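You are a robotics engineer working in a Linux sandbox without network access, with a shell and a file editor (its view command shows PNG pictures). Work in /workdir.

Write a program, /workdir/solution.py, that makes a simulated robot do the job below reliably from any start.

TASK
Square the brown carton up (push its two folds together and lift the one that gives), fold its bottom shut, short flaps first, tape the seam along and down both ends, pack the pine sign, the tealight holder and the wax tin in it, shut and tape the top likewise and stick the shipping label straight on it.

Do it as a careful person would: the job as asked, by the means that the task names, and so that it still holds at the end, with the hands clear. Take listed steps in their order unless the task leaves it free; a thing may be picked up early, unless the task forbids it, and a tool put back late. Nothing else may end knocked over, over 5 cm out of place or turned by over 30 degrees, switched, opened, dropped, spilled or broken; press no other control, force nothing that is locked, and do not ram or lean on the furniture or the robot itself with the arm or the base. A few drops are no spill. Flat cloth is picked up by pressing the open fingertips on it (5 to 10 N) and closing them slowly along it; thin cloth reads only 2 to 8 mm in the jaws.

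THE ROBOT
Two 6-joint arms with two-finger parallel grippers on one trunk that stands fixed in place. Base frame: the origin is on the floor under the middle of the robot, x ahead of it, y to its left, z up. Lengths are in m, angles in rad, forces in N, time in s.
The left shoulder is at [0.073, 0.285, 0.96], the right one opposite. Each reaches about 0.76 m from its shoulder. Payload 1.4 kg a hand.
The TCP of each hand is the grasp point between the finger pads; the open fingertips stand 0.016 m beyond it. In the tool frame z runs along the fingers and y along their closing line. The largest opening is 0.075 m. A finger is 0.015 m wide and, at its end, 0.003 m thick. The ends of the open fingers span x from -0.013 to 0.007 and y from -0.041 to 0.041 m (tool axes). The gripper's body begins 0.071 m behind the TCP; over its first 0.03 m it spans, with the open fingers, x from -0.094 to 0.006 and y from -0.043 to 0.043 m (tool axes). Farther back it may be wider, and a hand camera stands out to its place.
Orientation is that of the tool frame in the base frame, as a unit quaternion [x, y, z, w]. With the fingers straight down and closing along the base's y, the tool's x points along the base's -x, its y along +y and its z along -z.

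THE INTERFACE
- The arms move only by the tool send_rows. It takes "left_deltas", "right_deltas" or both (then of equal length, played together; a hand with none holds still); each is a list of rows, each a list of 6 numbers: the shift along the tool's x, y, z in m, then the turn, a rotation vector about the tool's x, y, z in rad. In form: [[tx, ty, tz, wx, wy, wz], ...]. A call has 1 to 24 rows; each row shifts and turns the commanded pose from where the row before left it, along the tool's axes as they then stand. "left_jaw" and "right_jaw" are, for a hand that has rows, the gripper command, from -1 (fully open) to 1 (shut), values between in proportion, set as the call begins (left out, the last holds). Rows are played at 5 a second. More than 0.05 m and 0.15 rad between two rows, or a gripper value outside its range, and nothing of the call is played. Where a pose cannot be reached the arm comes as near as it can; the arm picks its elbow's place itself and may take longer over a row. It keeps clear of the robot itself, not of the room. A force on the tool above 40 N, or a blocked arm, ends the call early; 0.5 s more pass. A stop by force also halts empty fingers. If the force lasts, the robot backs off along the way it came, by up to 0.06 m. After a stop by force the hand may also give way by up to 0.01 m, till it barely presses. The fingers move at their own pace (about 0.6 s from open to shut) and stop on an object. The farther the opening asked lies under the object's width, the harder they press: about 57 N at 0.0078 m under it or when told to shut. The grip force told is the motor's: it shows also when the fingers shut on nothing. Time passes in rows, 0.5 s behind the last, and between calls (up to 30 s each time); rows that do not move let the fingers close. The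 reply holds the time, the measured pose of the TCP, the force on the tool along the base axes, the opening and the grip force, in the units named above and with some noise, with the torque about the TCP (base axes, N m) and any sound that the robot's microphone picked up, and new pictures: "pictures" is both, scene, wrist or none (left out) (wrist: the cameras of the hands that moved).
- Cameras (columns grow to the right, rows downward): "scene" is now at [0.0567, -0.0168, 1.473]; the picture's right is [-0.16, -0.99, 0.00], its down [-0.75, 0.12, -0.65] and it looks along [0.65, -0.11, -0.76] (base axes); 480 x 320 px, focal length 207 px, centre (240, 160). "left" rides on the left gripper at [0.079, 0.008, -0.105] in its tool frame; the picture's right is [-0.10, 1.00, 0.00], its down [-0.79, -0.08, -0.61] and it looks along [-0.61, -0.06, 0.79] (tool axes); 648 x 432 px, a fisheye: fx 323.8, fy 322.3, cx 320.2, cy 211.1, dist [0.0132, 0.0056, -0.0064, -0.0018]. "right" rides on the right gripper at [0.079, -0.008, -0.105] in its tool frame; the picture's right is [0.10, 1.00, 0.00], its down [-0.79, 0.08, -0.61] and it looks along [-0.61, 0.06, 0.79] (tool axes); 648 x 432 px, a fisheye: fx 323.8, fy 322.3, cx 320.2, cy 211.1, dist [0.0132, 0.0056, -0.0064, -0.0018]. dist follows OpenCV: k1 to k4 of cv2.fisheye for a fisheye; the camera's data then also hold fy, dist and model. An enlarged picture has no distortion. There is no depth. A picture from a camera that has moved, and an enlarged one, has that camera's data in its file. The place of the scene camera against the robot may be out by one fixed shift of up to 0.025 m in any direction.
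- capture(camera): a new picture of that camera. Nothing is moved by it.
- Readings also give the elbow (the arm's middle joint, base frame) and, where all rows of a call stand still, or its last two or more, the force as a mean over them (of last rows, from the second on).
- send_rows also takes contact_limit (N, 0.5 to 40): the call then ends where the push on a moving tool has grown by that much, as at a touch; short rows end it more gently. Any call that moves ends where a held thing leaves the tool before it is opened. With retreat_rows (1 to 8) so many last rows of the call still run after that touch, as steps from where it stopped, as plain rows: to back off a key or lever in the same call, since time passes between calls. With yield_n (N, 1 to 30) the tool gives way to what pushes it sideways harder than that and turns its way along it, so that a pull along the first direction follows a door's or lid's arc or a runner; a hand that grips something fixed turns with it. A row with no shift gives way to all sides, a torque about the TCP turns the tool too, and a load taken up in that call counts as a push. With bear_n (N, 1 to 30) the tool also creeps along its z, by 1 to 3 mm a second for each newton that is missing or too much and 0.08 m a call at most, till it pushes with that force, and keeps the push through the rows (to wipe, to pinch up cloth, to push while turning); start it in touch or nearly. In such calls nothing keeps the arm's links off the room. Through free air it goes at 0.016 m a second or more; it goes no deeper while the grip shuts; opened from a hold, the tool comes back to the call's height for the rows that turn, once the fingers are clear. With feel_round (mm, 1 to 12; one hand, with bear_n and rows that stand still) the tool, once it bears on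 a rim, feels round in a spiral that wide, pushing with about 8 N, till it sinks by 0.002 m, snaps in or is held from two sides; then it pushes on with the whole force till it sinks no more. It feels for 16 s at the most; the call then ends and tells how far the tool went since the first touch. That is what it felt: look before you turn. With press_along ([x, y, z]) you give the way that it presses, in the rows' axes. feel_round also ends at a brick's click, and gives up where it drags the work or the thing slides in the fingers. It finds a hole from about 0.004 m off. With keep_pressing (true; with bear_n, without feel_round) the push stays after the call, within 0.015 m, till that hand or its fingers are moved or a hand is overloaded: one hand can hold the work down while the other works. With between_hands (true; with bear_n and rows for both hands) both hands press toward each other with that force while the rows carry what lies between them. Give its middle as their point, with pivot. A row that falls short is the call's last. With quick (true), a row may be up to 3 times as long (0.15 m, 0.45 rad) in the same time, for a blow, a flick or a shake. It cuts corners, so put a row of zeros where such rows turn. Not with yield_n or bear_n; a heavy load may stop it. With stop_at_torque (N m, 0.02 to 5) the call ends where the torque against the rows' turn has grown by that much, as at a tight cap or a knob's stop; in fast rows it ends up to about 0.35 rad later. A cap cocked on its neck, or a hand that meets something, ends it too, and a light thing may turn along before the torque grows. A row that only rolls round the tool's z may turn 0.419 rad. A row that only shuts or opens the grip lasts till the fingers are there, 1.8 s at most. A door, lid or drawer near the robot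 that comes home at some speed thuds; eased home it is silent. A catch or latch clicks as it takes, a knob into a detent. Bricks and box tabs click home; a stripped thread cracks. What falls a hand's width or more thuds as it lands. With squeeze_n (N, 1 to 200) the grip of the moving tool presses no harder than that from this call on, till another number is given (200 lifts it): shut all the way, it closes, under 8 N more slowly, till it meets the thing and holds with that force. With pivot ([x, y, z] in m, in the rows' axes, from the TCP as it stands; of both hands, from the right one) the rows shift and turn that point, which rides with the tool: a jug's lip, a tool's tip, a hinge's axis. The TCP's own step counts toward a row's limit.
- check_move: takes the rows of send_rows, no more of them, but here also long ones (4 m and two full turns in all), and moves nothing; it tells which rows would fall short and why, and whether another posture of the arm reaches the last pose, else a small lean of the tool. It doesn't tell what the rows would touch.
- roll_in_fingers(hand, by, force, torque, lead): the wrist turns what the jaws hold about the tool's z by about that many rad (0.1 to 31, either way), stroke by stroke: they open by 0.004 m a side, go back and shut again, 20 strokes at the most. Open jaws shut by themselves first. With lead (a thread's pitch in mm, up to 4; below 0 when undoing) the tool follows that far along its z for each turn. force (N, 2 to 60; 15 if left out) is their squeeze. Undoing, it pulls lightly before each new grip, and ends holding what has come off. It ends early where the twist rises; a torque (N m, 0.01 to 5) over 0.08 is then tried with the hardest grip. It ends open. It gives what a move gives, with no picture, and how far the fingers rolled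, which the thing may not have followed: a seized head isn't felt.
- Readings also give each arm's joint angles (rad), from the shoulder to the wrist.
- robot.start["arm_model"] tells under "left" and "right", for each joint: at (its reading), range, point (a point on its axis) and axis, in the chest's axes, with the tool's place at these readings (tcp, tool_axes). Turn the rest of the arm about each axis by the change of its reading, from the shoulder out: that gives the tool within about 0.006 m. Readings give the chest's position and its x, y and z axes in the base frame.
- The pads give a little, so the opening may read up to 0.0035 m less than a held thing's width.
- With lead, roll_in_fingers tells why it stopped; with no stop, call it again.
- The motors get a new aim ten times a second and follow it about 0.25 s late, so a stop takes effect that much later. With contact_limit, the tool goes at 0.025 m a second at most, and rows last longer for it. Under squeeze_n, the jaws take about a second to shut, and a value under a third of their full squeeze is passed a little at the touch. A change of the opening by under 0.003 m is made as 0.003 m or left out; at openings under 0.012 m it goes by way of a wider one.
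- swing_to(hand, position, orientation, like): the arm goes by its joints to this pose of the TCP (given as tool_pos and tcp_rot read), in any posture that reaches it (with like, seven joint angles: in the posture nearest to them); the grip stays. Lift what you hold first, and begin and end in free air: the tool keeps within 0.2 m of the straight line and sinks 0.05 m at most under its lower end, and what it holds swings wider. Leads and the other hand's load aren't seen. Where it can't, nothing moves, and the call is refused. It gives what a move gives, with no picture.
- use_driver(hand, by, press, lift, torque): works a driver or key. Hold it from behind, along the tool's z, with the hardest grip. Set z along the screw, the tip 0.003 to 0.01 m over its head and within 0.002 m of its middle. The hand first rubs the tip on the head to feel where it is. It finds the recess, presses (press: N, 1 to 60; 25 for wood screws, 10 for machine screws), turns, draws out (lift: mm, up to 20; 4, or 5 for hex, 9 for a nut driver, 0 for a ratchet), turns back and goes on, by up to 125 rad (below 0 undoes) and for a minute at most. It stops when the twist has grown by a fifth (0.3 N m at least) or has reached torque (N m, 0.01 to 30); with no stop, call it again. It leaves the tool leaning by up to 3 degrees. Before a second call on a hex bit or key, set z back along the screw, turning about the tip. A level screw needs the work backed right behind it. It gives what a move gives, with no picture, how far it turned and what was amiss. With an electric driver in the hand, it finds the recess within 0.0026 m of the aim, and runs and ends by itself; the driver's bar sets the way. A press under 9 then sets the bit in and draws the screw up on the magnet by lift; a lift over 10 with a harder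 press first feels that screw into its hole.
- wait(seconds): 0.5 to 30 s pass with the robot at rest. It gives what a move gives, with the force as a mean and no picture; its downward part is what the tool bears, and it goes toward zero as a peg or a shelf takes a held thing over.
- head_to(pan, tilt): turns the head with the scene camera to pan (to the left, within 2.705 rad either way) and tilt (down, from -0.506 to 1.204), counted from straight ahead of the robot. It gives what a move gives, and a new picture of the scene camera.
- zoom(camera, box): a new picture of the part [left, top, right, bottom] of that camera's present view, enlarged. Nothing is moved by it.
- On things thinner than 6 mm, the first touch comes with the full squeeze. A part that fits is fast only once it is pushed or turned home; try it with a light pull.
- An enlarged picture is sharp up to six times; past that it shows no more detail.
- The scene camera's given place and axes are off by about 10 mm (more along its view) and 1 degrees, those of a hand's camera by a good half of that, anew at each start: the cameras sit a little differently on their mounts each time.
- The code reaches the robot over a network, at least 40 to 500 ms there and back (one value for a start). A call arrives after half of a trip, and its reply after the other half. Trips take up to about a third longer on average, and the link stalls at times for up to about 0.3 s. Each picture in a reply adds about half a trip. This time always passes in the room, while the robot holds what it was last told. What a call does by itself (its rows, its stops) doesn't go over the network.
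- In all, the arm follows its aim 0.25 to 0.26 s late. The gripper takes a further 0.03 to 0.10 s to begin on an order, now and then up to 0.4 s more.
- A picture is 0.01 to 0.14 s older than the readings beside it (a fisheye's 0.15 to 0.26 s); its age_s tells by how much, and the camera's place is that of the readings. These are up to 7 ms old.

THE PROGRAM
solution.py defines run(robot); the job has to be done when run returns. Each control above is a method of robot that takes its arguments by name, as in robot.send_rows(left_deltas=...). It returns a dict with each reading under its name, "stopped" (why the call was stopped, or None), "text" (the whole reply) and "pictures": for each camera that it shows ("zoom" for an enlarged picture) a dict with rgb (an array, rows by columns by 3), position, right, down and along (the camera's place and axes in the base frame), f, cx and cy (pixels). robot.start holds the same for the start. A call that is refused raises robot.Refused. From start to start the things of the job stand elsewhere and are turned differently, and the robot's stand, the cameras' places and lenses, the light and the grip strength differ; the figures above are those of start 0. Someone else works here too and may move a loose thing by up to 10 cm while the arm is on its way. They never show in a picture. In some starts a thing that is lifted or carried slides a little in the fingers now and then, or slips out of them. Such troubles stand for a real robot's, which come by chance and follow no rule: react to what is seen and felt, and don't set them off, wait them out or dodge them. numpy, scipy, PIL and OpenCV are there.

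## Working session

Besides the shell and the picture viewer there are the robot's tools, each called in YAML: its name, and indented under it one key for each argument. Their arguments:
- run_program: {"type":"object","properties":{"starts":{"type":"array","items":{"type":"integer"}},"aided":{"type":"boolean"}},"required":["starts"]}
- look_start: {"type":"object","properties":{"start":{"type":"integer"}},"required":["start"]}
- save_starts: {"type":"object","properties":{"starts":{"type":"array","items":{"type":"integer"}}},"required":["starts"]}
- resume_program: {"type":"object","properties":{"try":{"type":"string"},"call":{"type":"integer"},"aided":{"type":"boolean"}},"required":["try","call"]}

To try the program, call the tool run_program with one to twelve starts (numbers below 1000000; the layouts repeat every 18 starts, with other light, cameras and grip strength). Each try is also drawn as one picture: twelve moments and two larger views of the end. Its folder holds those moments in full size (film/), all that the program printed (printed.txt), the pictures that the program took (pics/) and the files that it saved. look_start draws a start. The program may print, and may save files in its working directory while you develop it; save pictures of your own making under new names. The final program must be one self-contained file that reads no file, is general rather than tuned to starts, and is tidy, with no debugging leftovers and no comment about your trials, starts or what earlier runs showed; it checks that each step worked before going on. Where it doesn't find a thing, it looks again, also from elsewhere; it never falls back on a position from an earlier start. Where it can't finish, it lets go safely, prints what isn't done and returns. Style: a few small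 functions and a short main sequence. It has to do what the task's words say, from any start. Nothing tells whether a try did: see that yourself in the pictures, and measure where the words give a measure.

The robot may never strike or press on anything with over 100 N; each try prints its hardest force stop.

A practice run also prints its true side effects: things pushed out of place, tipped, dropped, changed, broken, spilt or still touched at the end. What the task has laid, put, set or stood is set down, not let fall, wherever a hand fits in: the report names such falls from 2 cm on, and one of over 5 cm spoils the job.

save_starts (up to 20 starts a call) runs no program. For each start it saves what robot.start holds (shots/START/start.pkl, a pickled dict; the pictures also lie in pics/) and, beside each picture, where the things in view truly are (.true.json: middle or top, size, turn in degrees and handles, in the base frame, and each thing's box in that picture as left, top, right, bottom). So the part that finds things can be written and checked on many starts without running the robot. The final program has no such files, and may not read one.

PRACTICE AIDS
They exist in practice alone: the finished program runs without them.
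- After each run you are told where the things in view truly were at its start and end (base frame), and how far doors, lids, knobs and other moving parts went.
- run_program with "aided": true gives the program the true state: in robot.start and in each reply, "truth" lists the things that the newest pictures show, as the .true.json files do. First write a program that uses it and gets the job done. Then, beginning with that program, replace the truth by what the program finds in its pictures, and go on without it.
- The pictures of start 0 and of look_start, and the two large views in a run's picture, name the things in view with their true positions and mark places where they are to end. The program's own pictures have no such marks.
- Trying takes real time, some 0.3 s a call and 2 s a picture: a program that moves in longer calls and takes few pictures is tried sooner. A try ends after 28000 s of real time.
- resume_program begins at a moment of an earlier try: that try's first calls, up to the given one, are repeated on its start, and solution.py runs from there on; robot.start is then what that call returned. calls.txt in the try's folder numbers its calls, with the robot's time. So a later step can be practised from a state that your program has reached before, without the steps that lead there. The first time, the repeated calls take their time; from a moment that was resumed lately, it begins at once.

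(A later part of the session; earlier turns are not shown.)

```bash
cd /workdir; cat src/e_square.py src/f_turn.py
```

```text
# ---------------------------------------------------------------- squaring up


def aimed(box, ahead=0, aside=0, spin=0):
    """Fingers down, then pointed ahead and to the left by so many degrees."""
    return box.axes @ turn(AHEAD, aside) @ turn(LEFT, -ahead) @ down(spin)


def approach(arms, look, poses, **how):
    """Bring hands to their poses before a thing, and follow it if it has been moved meanwhile."""
    thing = look()
    for _ in range(4):
        goals = poses(thing)
        arms.travel(**goals, **how)
        thing = look()
        if all(norm(pose.point - goals[hand].point) < 0.012 for hand, pose in poses(thing).items()):
            return thing
    raise Trouble('it does not stay in its place')


def board_gaps(arms, box):
    corners = box.corners() * [1, 1, 0] + (TABLE + 0.007) * UP
    return [arms.things[name].gap(corners).min() for name in ('black board', 'red board', 'leaflet')]


def pin(box, style, inward, height):
    """The left fingertips at the carton's near (side 1) or far edge, where the lower layer stands out a little."""
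    side, lean, aside = style
    return Pose(box.foot + 0.04 * box.along + side * (inward - 0.1255) * box.across + height * UP, aimed(box, side * lean, aside, -90))


def pin_style(arms, eyes, box):
    """The best way to pin the carton where it lies, and the room that it leaves."""
    def room(*style):
        poses = [pin(box, style, inward, 0.01) for inward in (-0.03, 0.01)]
        on_top = pin(box, style, -0.013, 0).point[0] - eyes.table_edge
        return min(0.01, on_top, arms.room(['carton'], left=poses)) - 0.0002 * (14 - style[1])

    style = best(room, (1, -1), (14, 8), (-5, -20))
    return style, room(*style)


def flat_place(arms, eyes, box):
    def at(x, y):
        return box._replace(foot=on_table([x, y]), yaw=0)

    def merit(x):
        return pin_style(arms, eyes, at(x, 0.02))[1] + min(board_gaps(arms, at(x, 0.02))[2], 0.03) - 0.02 * abs(x - 0.39)

    x, = best(merit, max(0.315, eyes.table_edge + 0.1) + np.arange(0, 0.13, 0.01))
    return at(x, *best(lambda y: min(*board_gaps(arms, at(x, y))[:2], 0.03) - 0.05 * abs(y - 0.03), np.arange(-0.1, 0.2, 0.005)))


def lay_out(arms, eyes):
    """Drag the flat carton to where there is room beside both folds and at one of its open edges."""
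    def hands(box, height=0.0, force=0.0):
        return {hand: Pose(box.foot + s * box.along + (0.008 + height) * UP, aimed(box, 15, -15 * SIDE[hand]), -force * UP)
                for hand, s in (('left', 0.05), ('right', -0.2))}

    box = eyes.box
    goal = flat_place(arms, eyes, box)
    for _ in range(4):
        if (norm(box.foot - goal.foot) < 0.03 and abs(box.yaw) < 5 and min(board_gaps(arms, box)) > min(board_gaps(arms, goal)) - 0.01
                and pin_style(arms, eyes, box)[1] > 0.001):
            return
        box = approach(arms, eyes.carton, lambda box: hands(box, 0.035), opening=0)
        arms.move(step=0.012, rest=1, **in_step(hands(box), hands(box, 0, 8), hands(goal, 0, 8)))
        for _ in range(2):
            for hand in SIDE:
                arms.trim(hand, AHEAD, LEFT)
            arms.move(rest=1, **hands(goal, 0, 8))
        arms.move(step=0.015, **in_step(hands(goal, 0, 2), hands(goal, 0.05)))
        box = eyes.carton(foot=goal.foot, yaw=0)


def pin_lower_layer(arms, eyes, box, style):
    floor, height = arms.where('left')[2] - TABLE, 0.0062
    for _ in range(4):
        arms.move(step=0.01, left=[pin(box, style, inward, floor + 0.012) for inward in (-0.012, -0.03)])
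        for inward in (-0.02, -0.009, 0.008):
            arms.move(step=0.004, left=pin(box, style, inward, floor + height))
            arms.trim('left', UP)
        arms.move(step=0.003, rest=2, left=[pin(box, style, 0.009, floor - 0.002), pin(box, style, 0.009, floor + CARD).pushing(-16 * UP)])
        rests_at, box = arms.where('left')[2] - TABLE - floor, eyes.carton()
        if 0.001 < rests_at < 0.0055:
            return box
        height += 0.0015 if rests_at < 0.003 else -0.0015
        arms.move(step=0.01, left=pin(box, style, 0, floor + 0.02))
    raise Trouble('the lower layer is not pinned')


def loosen(arms, eyes):
    """Start the stiff folds: hold the lower layer down, and push the fold that gives up toward that finger."""
    def finger(box, skew, out=0.0, height=0.0):
        under = 0.006 * (sin(skew) * box.along + cos(skew) * UP)
        return Pose(box.fold(skew) - 0.035 * style[0] * box.across - under - out * box.along + height * UP, aimed(box, 4, 30))

    def push(skew, force):
        pose = finger(box, skew, 0, floor)
        way = unit(held.point - pose.point)
        return dict(left=held.pushing(-20 * UP - 0.5 * force * way * [1, 1, 0]), right=pose.pushing(force * way))

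    style = pin_style(arms, eyes, eyes.box)[0]
    box = approach(arms, eyes.carton, lambda box: dict(left=pin(box, style, -0.013, 0.03), right=finger(box, 0, 0.016, 0.035)), opening=0)
    arms.move(step=0.005, rest=1, left=pin(box, style, -0.013, -0.008), right=finger(box, 0, 0.016, -0.005))
    floor = arms.where('right')[2] - TABLE
    box = pin_lower_layer(arms, eyes, box, style)
    held = arms.aim('left')._replace(point=arms.where('left'))
    arms.move(step=0.004, rest=2, right=[finger(box, 2, 0.014, floor + 0.002), finger(box, 2, -0.006, floor)])
    for stage in ((2, 6), (12, 9), (22, 11), (30, 12)):
        arms.move(step=0.006, rest=2, **push(*stage))
    opened = eyes.carton(skew=20).skew
    arms.move(step=0.01, **in_step(push(22, 5), push(10, 2)))
    arms.move(step=0.015, left=[held, held.moved([-0.01 * style[0], 0, 0.06])], right=[finger(box, 0, 0.014, z) for z in (0.025, 0.05)])
    eyes.foresee(skew=FLAT)
    expect(opened > 9, 'the folds did not start')


def push_folds(arms, eyes):
    """Push the two folds together and lift the one that gives, till the carton leans the other way."""
    def hands(box, skew, force=0.0, lean=0.0, out=0.0, height=0.0):
        foot = box.foot - 0.012 * box.across
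        fixed, gives = foot + HALF_LENGTH * box.along, box._replace(foot=foot).fold(skew)
        way = unit(gives - fixed)
        left = fixed + (0.003 + out) * box.along + (floor['left'] + 0.001 + height) * UP
        right = gives - (0.009 + out) * box.along + (floor['right'] + height - 0.15 * sin(bite) - CARD) * UP
        return dict(left=Pose(left, aimed(box, ahead, -lean), force * way * [1, 1, 0.3]),
                    right=Pose(right, aimed(box, ahead, np.interp(skew, [10, 70], [10, 0])), -force * way))

    def push(*stages, rest=1):
        arms.move(step=0.008, rest=rest, **in_step(*(hands(box, *stage) for stage in stages)))

    box, floor = eyes.box, dict.fromkeys(SIDE, 0.0)
    bite, ahead = min(box.skew, 8), np.interp(box.foot[0], [0.35, 0.47], [5, 20])
    box = approach(arms, eyes.carton, lambda box: hands(box, box.skew, 0, 0, 0.014, 0.035), opening=0)
    arms.move(step=0.005, rest=1, **hands(box, bite, 0, 0, 0.014, -0.008))
    floor = {hand: arms.where(hand)[2] - TABLE for hand in SIDE}
    push((box.skew, 0, 0, 0.014, 0.003), (box.skew, 0, 0, -0.004, 0.002), rest=2)
    for stage in ((box.skew, 8), (12, 12), (28, 12), (45, 11)):
        push((max(stage[0], box.skew), stage[1]), rest=2)
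    box = eyes.carton(skew=45)
    expect(box.skew > 28, 'the carton does not open')
    push((60, 8, 3))
    box = box._replace(foot=box.foot + min(0, -0.09 - box.foot[1]) * box.along)
    push((62, 6, 8))
    box = eyes.carton(foot=box.foot + arms.lag('right') * [0, -1, 0], skew=62)
    floor['left'] = arms.where('left')[2] - TABLE
    push((65, 6, 10), (78, 5, 25), (90, 4, 35), (100, 4, 42), (110, 4, 50), (124, 4, 55), rest=15)
    arms.move(step=0.012, **in_step(*(hands(box, skew, 0, 45) for skew in (105, 90, 75, 60)), hands(box, 60, 0, 45, 0.03, 0.05)))
    eyes.foresee(skew=75)


def press_over(arms, eyes):
    """Lean the carton over as far as its folds go, from where it springs back to square."""
    def finger(box, skew, height=0.0, force=0.0):
        moment = 0.55 * np.clip((skew - box.skew) / 48, 0, 1)
        push = (moment / 0.15 + force * cos(skew)) / sin(skew) * box.along - force * UP
        return Pose(box.fold(skew) + 0.025 * box.along + (CARD + height) * UP, aimed(box, 8, 5), push if force else ZERO)

    def stop(box, out=0.0, height=0.0, force=0.0):
        return Pose(box.foot + (HALF_LENGTH + CARD + out) * box.along + (0.006 + height) * UP, aimed(box, 10, -48), -force * box.along)

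    box = approach(arms, eyes.carton, lambda box: dict(left=stop(box, 0.02, 0.02), right=finger(box, box.skew, 0.03)), opening=0)
    arms.move(step=0.005, rest=1, left=stop(box, 0.002), right=finger(box, box.skew, -0.006))
    height = (arms.where('right') - finger(box, box.skew).point)[2]
    arms.move(step=0.007, **in_step(*(dict(left=stop(box, 0, 0, 2), right=finger(box, skew, height, 6)) for skew in np.linspace(box.skew, 105, 4))))
    arms.move(step=0.015, left=[stop(box, 0.05, 0.02), stop(box, 0.11, 0.05)])
    arms.move(step=0.007, rest=10, right=[finger(box, skew, height, 6) for skew in (115, 127, 139)])
    arms.move(step=0.01, right=[finger(box, skew, height, 5) for skew in (125, 112, 104)] + [finger(box, 98, height), finger(box, 98, 0.05)])
    eyes.foresee(skew=90)


def square_up(arms, eyes):
    for _ in range(6):
        skew = eyes.carton().skew
        if abs(skew - 90) < 4:
            return
        if skew < 15:
            lay_out(arms, eyes)
            loosen(arms, eyes)
        (push_folds if skew < 55 else press_over)(arms, eyes)
    raise Trouble('the carton is not square')


# ---------------------------------------------------------------- moving and tipping the carton


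def leaning(hand, box, tilt, toward, spin=0):
    """Fingers at the hand's end of the carton: tilted from level toward ahead (0) or down (90), and spun about their length."""
    inward, lean = -SIDE[hand] * box.along, cos(toward) * box.across - sin(toward) * UP
    return frame(cos(tilt) * inward + sin(tilt) * lean, lean) @ yawed(spin)


def on_end(hand, box, point, style, out=0.0, force=0.0):
    """Fingertips on the end wall, across from a point in the carton's middle plane."""
    axes, outward = leaning(hand, box, *style), SIDE[hand] * box.along
    edge = np.array([np.interp(outward @ axes[:, 0], [-0.1, 0.1], [0.005, -0.011]), 0, 0.015])
    return Pose(point + (HALF_LENGTH + CARD + out) * outward, axes, -force * outward + min(force, 0.4) * UP, edge)


def slide(arms, eyes, foot, yaw, near=0.015, straight=4):
    """Take the carton between the fingertips and slide it to a place."""
    def hand_at(hand, box, style, out=0.0, force=0.0, height=0.0):
        rise = {BOTTOM_UP: -0.015, UPRIGHT: 0.015}.get(box.turns, 0)
        return on_end(hand, box, box.middle + (rise + height) * UP, style, out, force)

    def hands(box, *how):
        return {hand: hand_at(hand, box, styles[hand], *how) for hand in SIDE}

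    for _ in range(4):
        box = eyes.carton()
        if norm(box.foot - foot) < near and abs(box.yaw - yaw) < straight:
            return
        goal = box._replace(foot=foot, yaw=yaw)
        styles = {hand: best(lambda *style: min(0.03, arms.room(['carton'], **{hand: [hand_at(hand, b, style, 0.02) for b in (box, goal)]})),
                             (42, 50), (70, 50, 85, 35), (0, 180)) for hand in SIDE}
        box = approach(arms, eyes.carton, lambda box: hands(box, 0.03, 0, 0.01), opening=0)
        arms.move(step=0.008, **in_step(hands(box, -0.002), hands(box, 0, 6)))
        way = [box._replace(foot=box.foot + k * (foot - box.foot), yaw=box.yaw + k * (yaw - box.yaw)) for k in (0.33, 0.67, 1)]
        arms.move(step=0.015, rest=1, **in_step(*(hands(b, 0, 6) for b in way)))
        for hand in SIDE:
            arms.trim(hand, goal.across)
        arms.move(rest=1, **hands(goal, 0, 6))
        arms.move(step=0.01, **in_step(hands(goal), hands(goal, 0.035, 0, 0.015)))
        eyes.foresee(foot=foot, yaw=yaw)
    raise Trouble('the carton does not stay where it is slid to')


TIP_GRIP = {LYING: -0.028, BOTTOM_UP: -0.035, LYING_TAPED: -0.028}
TIP_RISES = {LYING: (0.01, 0.02, 0.03), BOTTOM_UP: (0,), LYING_TAPED: (0.01, 0.02, 0.03)}


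def tip(arms, eyes, foot):
    """Lift the carton by its ends and give it a quarter turn; the right fingers are open for leverage."""
    def hand_at(hand, box, rise, style, angle, lift=0.0, out=0.0, force=0.0):
        after, k = box._replace(turns=box.turns + 1, foot=foot, yaw=0), min(1, angle / 90)
        now = box._replace(foot=box.foot + k * (foot - box.foot), yaw=(1 - k) * box.yaw)
        height = (after.middle[2] - TABLE) * sin(90 * k) + (box.middle[2] - TABLE) * cos(90 * k) + lift
        grip = now.axes @ turn(LEFT, 90 * k) @ [TIP_GRIP[box.turns], 0, rise]
        return on_end(hand, now, now.foot + height * UP + grip, np.add(style, [0, angle, 0]), out, force)

    def hands(box, *how):
        return {hand: hand_at(hand, box, rise, styles[hand], *how) for hand in SIDE}

    def room(hand, rise, style):
        way = [hand_at(hand, box, rise, style, *how) for how in ((0, 0, 0.025), (0, 0), (30, 0.02), (60, 0.02), (95, 0), (90, 0, 0.025))]
        return min(0.012, arms.room(['carton'], opening, **{hand: way}))

    def best_styles(rise):
        return {hand: best(lambda *style: room(hand, rise, style), (16, 20), (20, 10, 30, 0), (180, 0)) for hand in SIDE}

    box, opening = eyes.carton(), {'left': 0, 'right': 0.05}
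    rise, = best(lambda rise: min(room(hand, rise, style) for hand, style in best_styles(rise).items()), TIP_RISES[box.turns])
    styles = best_styles(rise)  # DEV print(rise, styles, [round(room(h, rise, styles[h]), 3) for h in SIDE])
    box = approach(arms, eyes.carton, lambda box: hands(box, 0, 0.005, 0.03), opening=opening)
    arms.move(step=0.008, rest=1, **hands(box, 0, 0, 0.012))
    for hand in SIDE:
        arms.trim(hand, box.across, UP)
    arms.move(step=0.006, rest=3, **in_step(hands(box, 0, 0, -0.004), hands(box, 0, 0, 0, 13)))
    arms.move(step=0.008, **in_step(*(hands(box, angle, 0.025, 0, 13) for angle in (0, 10))))
    arms.move(step=0.012, **in_step(*(hands(box, angle, 0.025, 0, 13) for angle in (22, 35, 50, 65, 80, 95))))
    arms.move(step=0.005, rest=1, **hands(box, 92, -0.004, 0, 13))
    arms.move(step=0.008, **in_step(hands(box, 90), hands(box, 90, 0.005, 0.03)))
    eyes.may_have_turns = {box.turns, box.turns + 1}
    eyes.foresee(foot=foot, yaw=0, turns=box.turns + 1, flaps=(0, 0, 0, 0))


def turn_to(arms, eyes, turns):
    for _ in range(6):
        if eyes.carton().turns == turns:
            return
        slide(arms, eyes, eyes.site, 0, 0.03, 8)
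        tip(arms, eyes, eyes.site)
    raise Trouble('the carton does not turn over')


def choose_site(arms, box):
    """Where the carton is to stand: in easy reach, clear of the leaflet, and with room for the right hand."""
    def merit(x, y):
        black, red, leaflet = np.min([board_gaps(arms, Carton(on_table([x, y]), yaw, UPRIGHT, 90, [0] * 4)) for yaw in (0, TAPING_YAW)], 0)
        return min(black, 0.02) + 2 * min(leaflet, 0.03) + 0.1 * min(red, 0.15) - 0.2 * abs(y - 0.03) - 0.1 * abs(x - 0.38)

    nearest = max(0.32, box.corners()[:, 0].min() + 0.085)
    return on_table(best(merit, nearest + np.arange(0, 0.07, 0.01), np.arange(-0.08, 0.12, 0.01)))
```

```bash
cd /workdir; cat src/d_eyes.py src/d_find.py
```

```text
# ---------------------------------------------------------------- seeing

NO_FACES, NOTHING = np.zeros((0, 3, 3)), np.zeros((0, 2, 3))


def above(values, level, width):
    return 0.5 + 0.5 * np.tanh((values - level) / width)


def sides(faces):
    """The four sides of each face (corner, side, side), as lines (start, run)."""
    o, u, v = np.moveaxis(faces, 1, 0)
    return np.stack([np.concatenate([o, o + v, o, o + u]), np.concatenate([u, u, v, v])], 1)


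def box_faces(block):
    """The top and the four upright faces of a block."""
    a, b, c = (2 * block.axes * block.half).T
    o = block.middle - (a + b + c) / 2
    return np.array([(o + c, a, b), (o, a, c), (o + b, a, c), (o, b, c), (o + a, b, c)])


def ring(middle, axes, radius, count=20):
    """A circle about the axes' z, as lines."""
    angles = np.linspace(0, 360, count + 1)
    points = middle + 1.008 * radius * (np.outer(cos(angles), axes[:, 0]) + np.outer(sin(angles), axes[:, 1]))
    return np.stack([points[:-1], np.diff(points, axis=0)], 1)


class Sketch:
    """Points on the edges and spots on the faces of a shape (faces, lines), as far as an eye sees them."""

    def __init__(self, shape, eye, pitch=0.008):
        faces, self.pitch = shape[0], pitch
        lines = np.concatenate([sides(faces), shape[1]])
        counts = np.maximum(1, norm(lines[:, 1]) // pitch).astype(int)
        self.line = np.repeat(np.arange(len(lines)), counts)
        self.part = np.concatenate([(np.arange(n) + 0.5) / n for n in counts])[:, None]
        points = self.edges(shape)[0]
        keep = np.flatnonzero(self.in_sight(points, faces, eye))
        keep = keep[np.unique(np.round(unit(points[keep] - eye) / pitch), axis=0, return_index=True)[1]]
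        self.line, self.part = self.line[keep], self.part[keep]
        self.points, self.ways = self.edges(shape)
        grid = np.array(list(itertools.product((np.arange(7) + 0.5) / 7, repeat=2)))
        spots = (faces[:, :1] + grid @ faces[:, 1:]).reshape(-1, 3)
        areas = np.abs((np.repeat(np.cross(faces[:, 1], faces[:, 2]), 49, 0) * unit(eye - spots)).sum(1)) / 49
        keep = self.in_sight(spots, faces, eye)
        self.spots, self.areas = spots[keep], areas[keep]

    def edges(self, shape):
        lines = np.concatenate([sides(shape[0]), shape[1]])[self.line]
        return lines[:, 0] + self.part * lines[:, 1], unit(lines[:, 1])

    @staticmethod
    def in_sight(points, faces, eye):
        normals, rays = np.cross(faces[:, 1], faces[:, 2]), eye - points
        t = ((faces[:, 0] * normals).sum(1) - points @ normals.T) / (rays @ normals.T + 1e-15)
        hits = points[:, None] + t[..., None] * rays[:, None] - faces[:, 0]
        uv = np.einsum('pfi,fij->pfj', hits, np.linalg.pinv(faces[:, 1:]))
        return ~((t > 0.002) & (uv > 0).all(2) & (uv < 1).all(2)).any(1)


class View:
    """A picture of the head camera: where its pixels look, which colours and which edges they show."""

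    def __init__(self, picture, mount=np.zeros(6), whole=None, hidden=()):
        self.picture, self.focal = picture, picture['f']
        self.centre = np.array([picture['cx'], picture['cy']]) - 0.5
        self.remount(mount)
        logs = np.log(cv2.GaussianBlur(picture['rgb'].astype(np.float32), (0, 0), 1.0) + 4)
        self.tone = np.array([logs.mean(2), logs[..., 0] - logs[..., 1], logs[..., 1] - logs[..., 2]])
        self.wood = self.wood_tone() if whole is None else whole.wood + self.tone_against(whole)
        self.open = np.ones(logs.shape[:2], np.float32)
        if whole:
            self.open[max(0, int(self.project(PLATE_EDGE + 0.008 * AHEAD)[1])):] = 0
        for ball in hidden:
            radius = self.focal * (ball[3] + 0.004) / max(0.1, (ball[:3] - self.eye) @ self.axes[:, 2])
            cv2.circle(self.open, tuple(np.clip(self.project(ball[:3]), -9999, 9999).astype(int).tolist()), int(radius), 0, -1)
        down_slope, right_slope = np.gradient(self.tone * np.float32([1, 2, 1.5])[:, None, None], axis=(1, 2))
        xx, xy, yy = (right_slope ** 2).sum(0), (right_slope * down_slope).sum(0), (down_slope ** 2).sum(0)
        self.slopes = np.sqrt([np.abs(xx * float(sin(a) ** 2) - xy * float(sin(2 * a)) + yy * float(cos(a) ** 2)) for a in range(0, 180, 15)])
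        edges = self.slopes / (self.slopes + 0.03)
        edges -= np.roll(edges, 6, 0)
        self.edges = {blur: np.array([(cv2.GaussianBlur(cv2.dilate(e, np.ones((blur, blur))), (0, 0), 0.4 * blur + 0.4) - 0.06) * self.open
                                      for e in edges]) for blur in (1, 5)}

    def remount(self, mount):
        """mount: how the camera really sits against what it tells, as a shift and a turn."""
        self.eye = self.picture['position'] + mount[:3]
        self.axes = Rot.from_rotvec(mount[3:]).as_matrix() @ np.column_stack([self.picture[k] for k in ('right', 'down', 'along')])

    def wood_tone(self):
        table = np.array(list(itertools.product(np.arange(0.36, 0.66, 0.01), np.arange(-0.75, 0.55, 0.01), [TABLE])))
        tones = self.tones(table)
        return np.median(tones[(tones[:, 1] > 0.12) & (tones[:, 2] > 0.22)], 0)

    def tones(self, points):
        return np.column_stack([self.sample(tone, self.project(points)) for tone in self.tone])

    def tone_against(self, whole):
        """By how much this picture is lighter and tinted, where it shows the same as the first one."""
        points = self.at_height(np.array(list(itertools.product(range(8, 480, 16), range(8, 320, 16)))), TABLE)
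        changes = self.tones(points) - whole.tones(points)
        changes = changes[(np.abs(changes[:, 1:]).max(1) < 0.08) & (np.abs(whole.tones(points)[:, 0] - whole.wood[0]) < 0.6)]
        return np.median(changes, 0) if len(changes) > 20 else ZERO

    def colour(self, name):
        """How surely (0 to 1) each pixel has that colour; colours are told against the table's wood."""
        light, red, yellow = self.tone - self.wood[:, None, None]
        grey = above(-red, 0.1, 0.03) * above(-yellow, 0.14, 0.03) * above(red, -0.36, 0.03)
        return {'card': lambda: above(cv2.GaussianBlur(yellow - 2.1 * red, (0, 0), 1.5), 0.05, 0.035) * above(yellow, -0.1, 0.03) * above(red, -0.15, 0.03),
                'wood': lambda: above(-np.abs(yellow - 2.1 * red), -0.2, 0.04) * above(yellow, -0.12, 0.03) * above(light, -0.7, 0.1),
                'grey': lambda: grey,
                'black': lambda: grey * above(-light, -0.1, 0.1),
                'white': lambda: grey * above(light, 0.45, 0.1),
                'maroon': lambda: above(red, 0.1, 0.03) * above(-yellow, 0.15, 0.02) * above(-red, -0.4, 0.03),
                'red': lambda: above(red - 0.5 * yellow, 0.45, 0.04) * above(-yellow, 0.1, 0.04),
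                'walnut': lambda: above(red, 0.12, 0.03) * above(yellow, -0.14, 0.02),
                'green': lambda: above(-red, 0.38, 0.03)}[name]().astype(np.float32)

    def project(self, points):
        d = (points - self.eye) @ self.axes
        return self.centre + self.focal * d[..., :2] / np.maximum(d[..., 2:], 0.05)

    def at_height(self, pixels, z):
        rays = ((pixels - self.centre) / self.focal) @ self.axes[:, :2].T + self.axes[:, 2]
        return self.eye + rays * (z - self.eye[2]) / np.minimum(rays[..., 2:], -0.01)

    @staticmethod
    def sample(image, pixels, layer=None):
        u, v = np.moveaxis(pixels, -1, 0).astype(np.float32)
        if layer is not None:
            height = image.shape[1]
            image, v = image.reshape(-1, image.shape[2]), np.where((v >= 0) & (v <= height - 1), v + height * layer, -9).astype(np.float32)
        shape = (-1, u.shape[-1])
        return cv2.remap(image, u.reshape(shape), v.reshape(shape), cv2.INTER_LINEAR).reshape(u.shape) if u.size else u

    def directed(self, points, ways):
        pixels = self.project(points)
        way = self.project(points + 0.002 * ways) - pixels
        return pixels, way, np.round(np.arctan2(way[..., 1], way[..., 0]) * 12 / np.pi).astype(int) % 12

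    def match(self, sketch, paint, blur, pivot=ZERO, moves=np.zeros((1, 3))):
        """How well a sketch fits the edges and the paint, for each of the moves (x, y, yaw about pivot)."""
        turns = Rot.from_euler('z', -moves[:, 2:], degrees=True).as_matrix()
        shifts = (pivot + moves * [1, 1, 0])[:, None]
        pixels, _, layer = self.directed((sketch.points - pivot) @ turns + shifts, sketch.ways @ turns)
        spots = self.sample(paint, self.project((sketch.spots - pivot) @ turns + shifts))
        return sketch.pitch * self.sample(self.edges[blur], pixels, layer).sum(1) + 25 * spots @ sketch.areas

    def paint(self, name):
        return (self.colour(name) - 0.5) * self.open

    def search(self, shape, x, paint, reach, swing, step=0.008, swing_step=5):
        """The best of the shape's placings x = (x, y, yaw, ...) on a grid, and its score."""
        shifts, yaws = np.arange(-(reach // step), reach // step + 1) * step, np.arange(-(swing // swing_step), swing // swing_step + 1) * swing_step
        moves = np.array(list(itertools.product(shifts, shifts, yaws)))
        scores = self.match(Sketch(shape(x), self.eye, 0.012), paint, 5, on_table(x), moves)
        return np.concatenate([x[:3] + moves[scores.argmax()], x[3:]]), scores.max()

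    def sightings(self, shape, reach, pitch=0.006):
        """Look across the shape's edges for the picture's; gives a function for how far a shape's edges miss those."""
        sketch = Sketch(shape, self.eye, pitch)
        pixels, way, layer = self.directed(sketch.points, sketch.ways)
        across, offsets = unit(way + 1e-9) @ [[0, 1], [-1, 0]], np.arange(-reach, reach + 0.1, 0.25)
        found = self.sample(self.edges[1], pixels[:, None] + offsets[:, None] * across[:, None], layer[:, None])
        nearest = (found * np.exp(-0.7 * (offsets / reach) ** 2)).argmax(1)
        seen = pixels + offsets[nearest, None] * across
        weight = np.clip(found[np.arange(len(found)), nearest], 0, 0.4) * (norm(way) * norm(sketch.points - self.eye) > 0.0005 * self.focal)
        return lambda shape: 2 * weight * ((self.project(sketch.edges(shape)[0]) - seen) * across).sum(1)

    def refine(self, shape, x, spread, reaches=(6, 3, 2)):
        """Fit the numbers x of a shape to the picture's edges; spread tells how far each may be off."""
        guess, spread = np.array(x, float), np.array(spread, float)
        x = np.zeros(len(guess))
        for reach in reaches:
            miss = self.sightings(shape(guess + x * spread), reach)
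            x = adjust(lambda x: miss(shape(guess + x * spread)), x)
        return guess + x * spread

    def quality(self, shape, colour):
        """How much of a shape is in view, how clear its edges are there, and how much of it has its colour."""
        sketch = Sketch(shape, self.eye)
        pixels, _, layer = self.directed(sketch.points, sketch.ways)
        shown, spots = self.sample(self.open, pixels), self.project(sketch.spots)
        areas = sketch.areas * self.sample(self.open, spots)
        return (shown.mean(), self.sample(self.edges[1], pixels, layer).sum() / (shown.sum() + 1),
                self.sample(self.colour(colour), spots) @ areas / (areas.sum() + 1e-9))

    def peak(self, colour, z, size, near, within):
        """Where, at height z, a patch of that size shows most of a colour."""
        xs, ys = (near[k] + np.arange(-within[k], within[k], 0.004) for k in (0, 1))
        grid = np.stack(np.broadcast_arrays(xs[:, None], ys, z), -1)
        amount = self.sample(self.colour(colour) * self.open, self.project(grid))
        return grid.reshape(-1, 3)[cv2.GaussianBlur(amount, (0, 0), size / 0.012, borderType=cv2.BORDER_CONSTANT).argmax()]


def adjust(misses, x):
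    """Robust Gauss-Newton steps; x is scaled so that it is expected to be about 0 +- 1."""
    for _ in range(2):
        now = misses(x)
        slope = np.column_stack([(misses(x + 0.01 * e) - now) / 0.01 for e in np.eye(len(x))])
        step = np.zeros(len(x))
        for _ in range(6):
            weighted = slope.T / (1 + ((now + slope @ step) / 0.6) ** 2)
            step = np.linalg.solve(weighted @ slope + np.eye(len(x)), -weighted @ now - x)
        x = x + step
    return x


# ---------------------------------------------------------------- finding the things

BLACK_BOARD, RED_BOARD = (0.33, 0.28, 0.015), (0.2, 0.26, 0.015)
LABEL_HEIGHT = BOARD + 0.075
PLATE_EDGE = np.array([0.156, -0.25, 0.893])
COLOURS = {'pine sign': 'wood', 'tealight holder': 'walnut', 'wax tin': 'green'}
MOUNT_SPREAD = 0.01


def standing(x, size, foot):
    return Block(np.array([x[0], x[1], foot + size[2] / 2]), yawed(x[2]), np.array(size) / 2)


def slab(size, foot):
    """The shape, by (x, y, yaw), of a block that stands at height foot."""
    return lambda x: (box_faces(standing(x, size, foot)), NOTHING)


def square(middle, axes, side):
    return np.array([(middle - axes @ [side / 2, side / 2, 0], side * axes[:, 0], side * axes[:, 1])])


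def good_shape(name, foot):
    def shape(x):
        block = standing(x, GOODS[name], foot)
        top = block.middle + block.half[2] * UP
        if name == 'wax tin':
            return square(top, block.axes, 0.032), ring(top, block.axes, 0.028)
        return box_faces(block), ring(top, block.axes, 0.0204) if name == 'tealight holder' else NOTHING
    return shape


def gun_shape(gun):
    def top(point, z):
        return gun.roller + gun.axes @ (point + z * UP)

    handle = box_faces(Block(top(np.array([-0.231, 0.033, 0]), 0), gun.axes, np.array([0.064, 0.01, 0.018])))
    rings = [ring(top(point, z), gun.axes, radius)
             for point, z, radius in ((ROLL, 0.026, 0.053), (ROLL, 0.026, 0.0375), (ROLL, 0.029, 0.0145), (ZERO, 0.0275, ROLLER))]
    return np.vstack([handle, square(top(ROLL, 0.026), gun.axes, 0.04)]), np.vstack(rings)


def lying_gun(x):
    """The gun on its board, by (x, y, yaw) of its roll."""
    return Gun(np.array([x[0], x[1], BOARD + 0.029]) - yawed(x[2]) @ ROLL, yawed(x[2]))


def leaflet(x):
    axes = yawed(x[2]) @ turn(LEFT, 35)
    return Block(on_table(x) + axes @ [0.1, 0, 0.156], axes, np.array([0.1, 0.214, 0.15]))


def leaflet_shape(x):
    return NO_FACES, sides(box_faces(leaflet(x))[3:4])


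def plate_shape(x):
    return NO_FACES, np.array([(PLATE_EDGE, 0.35 * LEFT)])


def carton_of(box, x):
    return box._replace(foot=on_table(x), yaw=x[2], skew=x[3], flaps=tuple(x[4:]))


def carton_shape(box):
    """The carton's shape by (x, y, yaw, skew, four flaps)."""
    return lambda x: (carton_of(box, x).faces(), NOTHING)


def carton_numbers(box):
    return np.array([*box.foot[:2], box.yaw, box.skew, *box.flaps])


def fit(view, shape, colour, guess, reach, swing):
    """(x, y, yaw) of a thing of a known shape and colour."""
    paint = view.paint(colour)
    x = view.search(shape, np.array(guess, float), paint, reach, swing, max(0.004, reach / 8))[0]
    x = view.search(shape, x, paint, max(0.006, reach / 8), min(swing, 4), 0.003, 2)[0]
    return view.refine(shape, x, [0.01, 0.01, 3])


def fit_carton(view, box, reach=0.024, swing=10):
    """The carton near a guess."""
    shape, paint = carton_shape(box), view.paint('card')

    def varied(x, index, values):
        return [np.concatenate([x[:index], [value], x[index + 1:]]) for value in values]

    x = view.search(shape, carton_numbers(box), paint, reach, swing, 0.008 if reach < 0.05 else 0.012)[0]
    if box.turns == LYING:
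        tries = varied(x, 3, [skew for skew in (FLAT, 13, 22, 32, 43, 54, 65, 75, 83, 90, 98, 108) if abs(skew - box.skew) < 25])
        x = max((view.search(shape, t, paint, 0.016, 0) for t in tries), key=lambda found: found[1])[0]
    elif box.turns != LYING_TAPED:
        for index in range(4, 8):
            tries = varied(x, index, (-12, 0, 12, 25, 40, 55, 70, 80, 90, 100, 112))
            x = max(tries, key=lambda t: view.match(Sketch(shape(t), view.eye, 0.012), paint, 5)[0])
    x = view.search(shape, x, paint, 0.008, 4, 0.004, 2)[0]
    loose = [box.turns in (LYING, BOTTOM_UP) and x[3] > FLAT] + [box.turns in (BOTTOM_UP, UPRIGHT)] * 4
    spread = [0.01, 0.01, 3, *np.where(loose, 4, 1e-3)]
    x = view.refine(shape, x, spread)
    if box.turns == LYING and x[3] > 50:
        tries = [t + np.pad(0.15 * (cos(t[3]) - cos(x[3])) * yawed(x[2])[:2, 1], (0, 6)) for t in varied(x, 3, np.add.outer([x[3], 180 - x[3]], np.arange(-9, 10, 1.5)).flat)]
        x = view.refine(shape, max(tries, key=lambda t: view.match(Sketch(shape(t), view.eye), paint, 1)[0]), spread, (2,))
    return carton_of(box, x)


def fit_held_gun(view, gun, grip):
    """The gun near a guess, which is off mainly by a turn about the grip."""
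    def turned(x):
        spin = Rot.from_rotvec(x[3:]).as_matrix()
        return Gun(grip + x[:3] + spin @ (gun.roller - grip), spin @ gun.axes)

    def shape(x):
        return gun_shape(turned(x))

    paint, swings = view.paint('red'), np.arange(-0.2, 0.21, 0.05)
    tries = [np.concatenate([ZERO, gun.axes @ [0, a, b]]) for a in swings for b in swings[2:-2]]
    x = max(tries, key=lambda x: view.match(Sketch(shape(x), view.eye), paint, 5)[0])
    return turned(view.refine(shape, x, [0.003, 0.003, 0.003, 0.05, 0.05, 0.05]))


def fingertip(view, tip, way):
    """Where the shut fingers end in a picture: at the last grey along their way."""
    pixel, ahead = view.project(tip), unit(view.project(tip + 0.01 * way) - view.project(tip))
    scale = view.focal / norm(tip - view.eye)
    grey = np.argwhere(cv2.morphologyEx((view.colour('grey') > 0.5).astype(np.uint8), cv2.MORPH_OPEN, np.ones((3, 3))))[:, ::-1]
    grey = grey[norm(grey - pixel) < 0.04 * scale]
    if len(grey) < 30:
        return None
    reach = (grey - pixel) @ ahead
    return grey[reach > reach.max() - 0.002 * scale].mean(0) if reach.max() < 0.032 * scale else None


def plate_offset(view):
    """How far ahead of its place the edge of the robot's own plate seems to lie."""
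    offsets = np.arange(-0.05, 0.05, 0.001)
    grid = PLATE_EDGE + offsets[:, None, None] * AHEAD + np.linspace(0, 0.35, 30)[:, None] * LEFT
    return offsets[np.cumsum(view.sample(view.colour('grey'), view.project(grid)).mean(1) - 0.6).argmax()]


def table_edge(view, middle):
    xs = np.arange(0.19, 0.5, 0.004)
    grid = on_table([0, middle[1]]) + xs[:, None, None] * AHEAD + np.linspace(-0.2, 0.2, 30)[:, None] * LEFT
    return xs[np.cumsum(view.sample(view.colour('wood'), view.project(grid)).mean(1) - 0.7).argmin()]


def calibrate(sights, mount):
    """The camera's mount that fits best to things of known size and height; a sight is (view, shape, (x, y, yaw))."""
    numbers = np.concatenate([mount / MOUNT_SPREAD, np.zeros(3 * len(sights))])

    def shapes(numbers):
        for (view, shape, x), change in zip(sights, numbers[6:].reshape(-1, 3)):
            view.remount(numbers[:6] * MOUNT_SPREAD)
            yield view, shape(x + change * [0.05, 0.05, 5])

    for reach in (6, 5, 4, 3, 2, 2):
        misses = [view.sightings(shape, reach, 0.008) for view, shape in shapes(numbers)]
        numbers = adjust(lambda numbers: np.concatenate([miss(shape) for miss, (_, shape) in zip(misses, shapes(numbers))]), numbers)
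    return numbers[:6] * MOUNT_SPREAD
```

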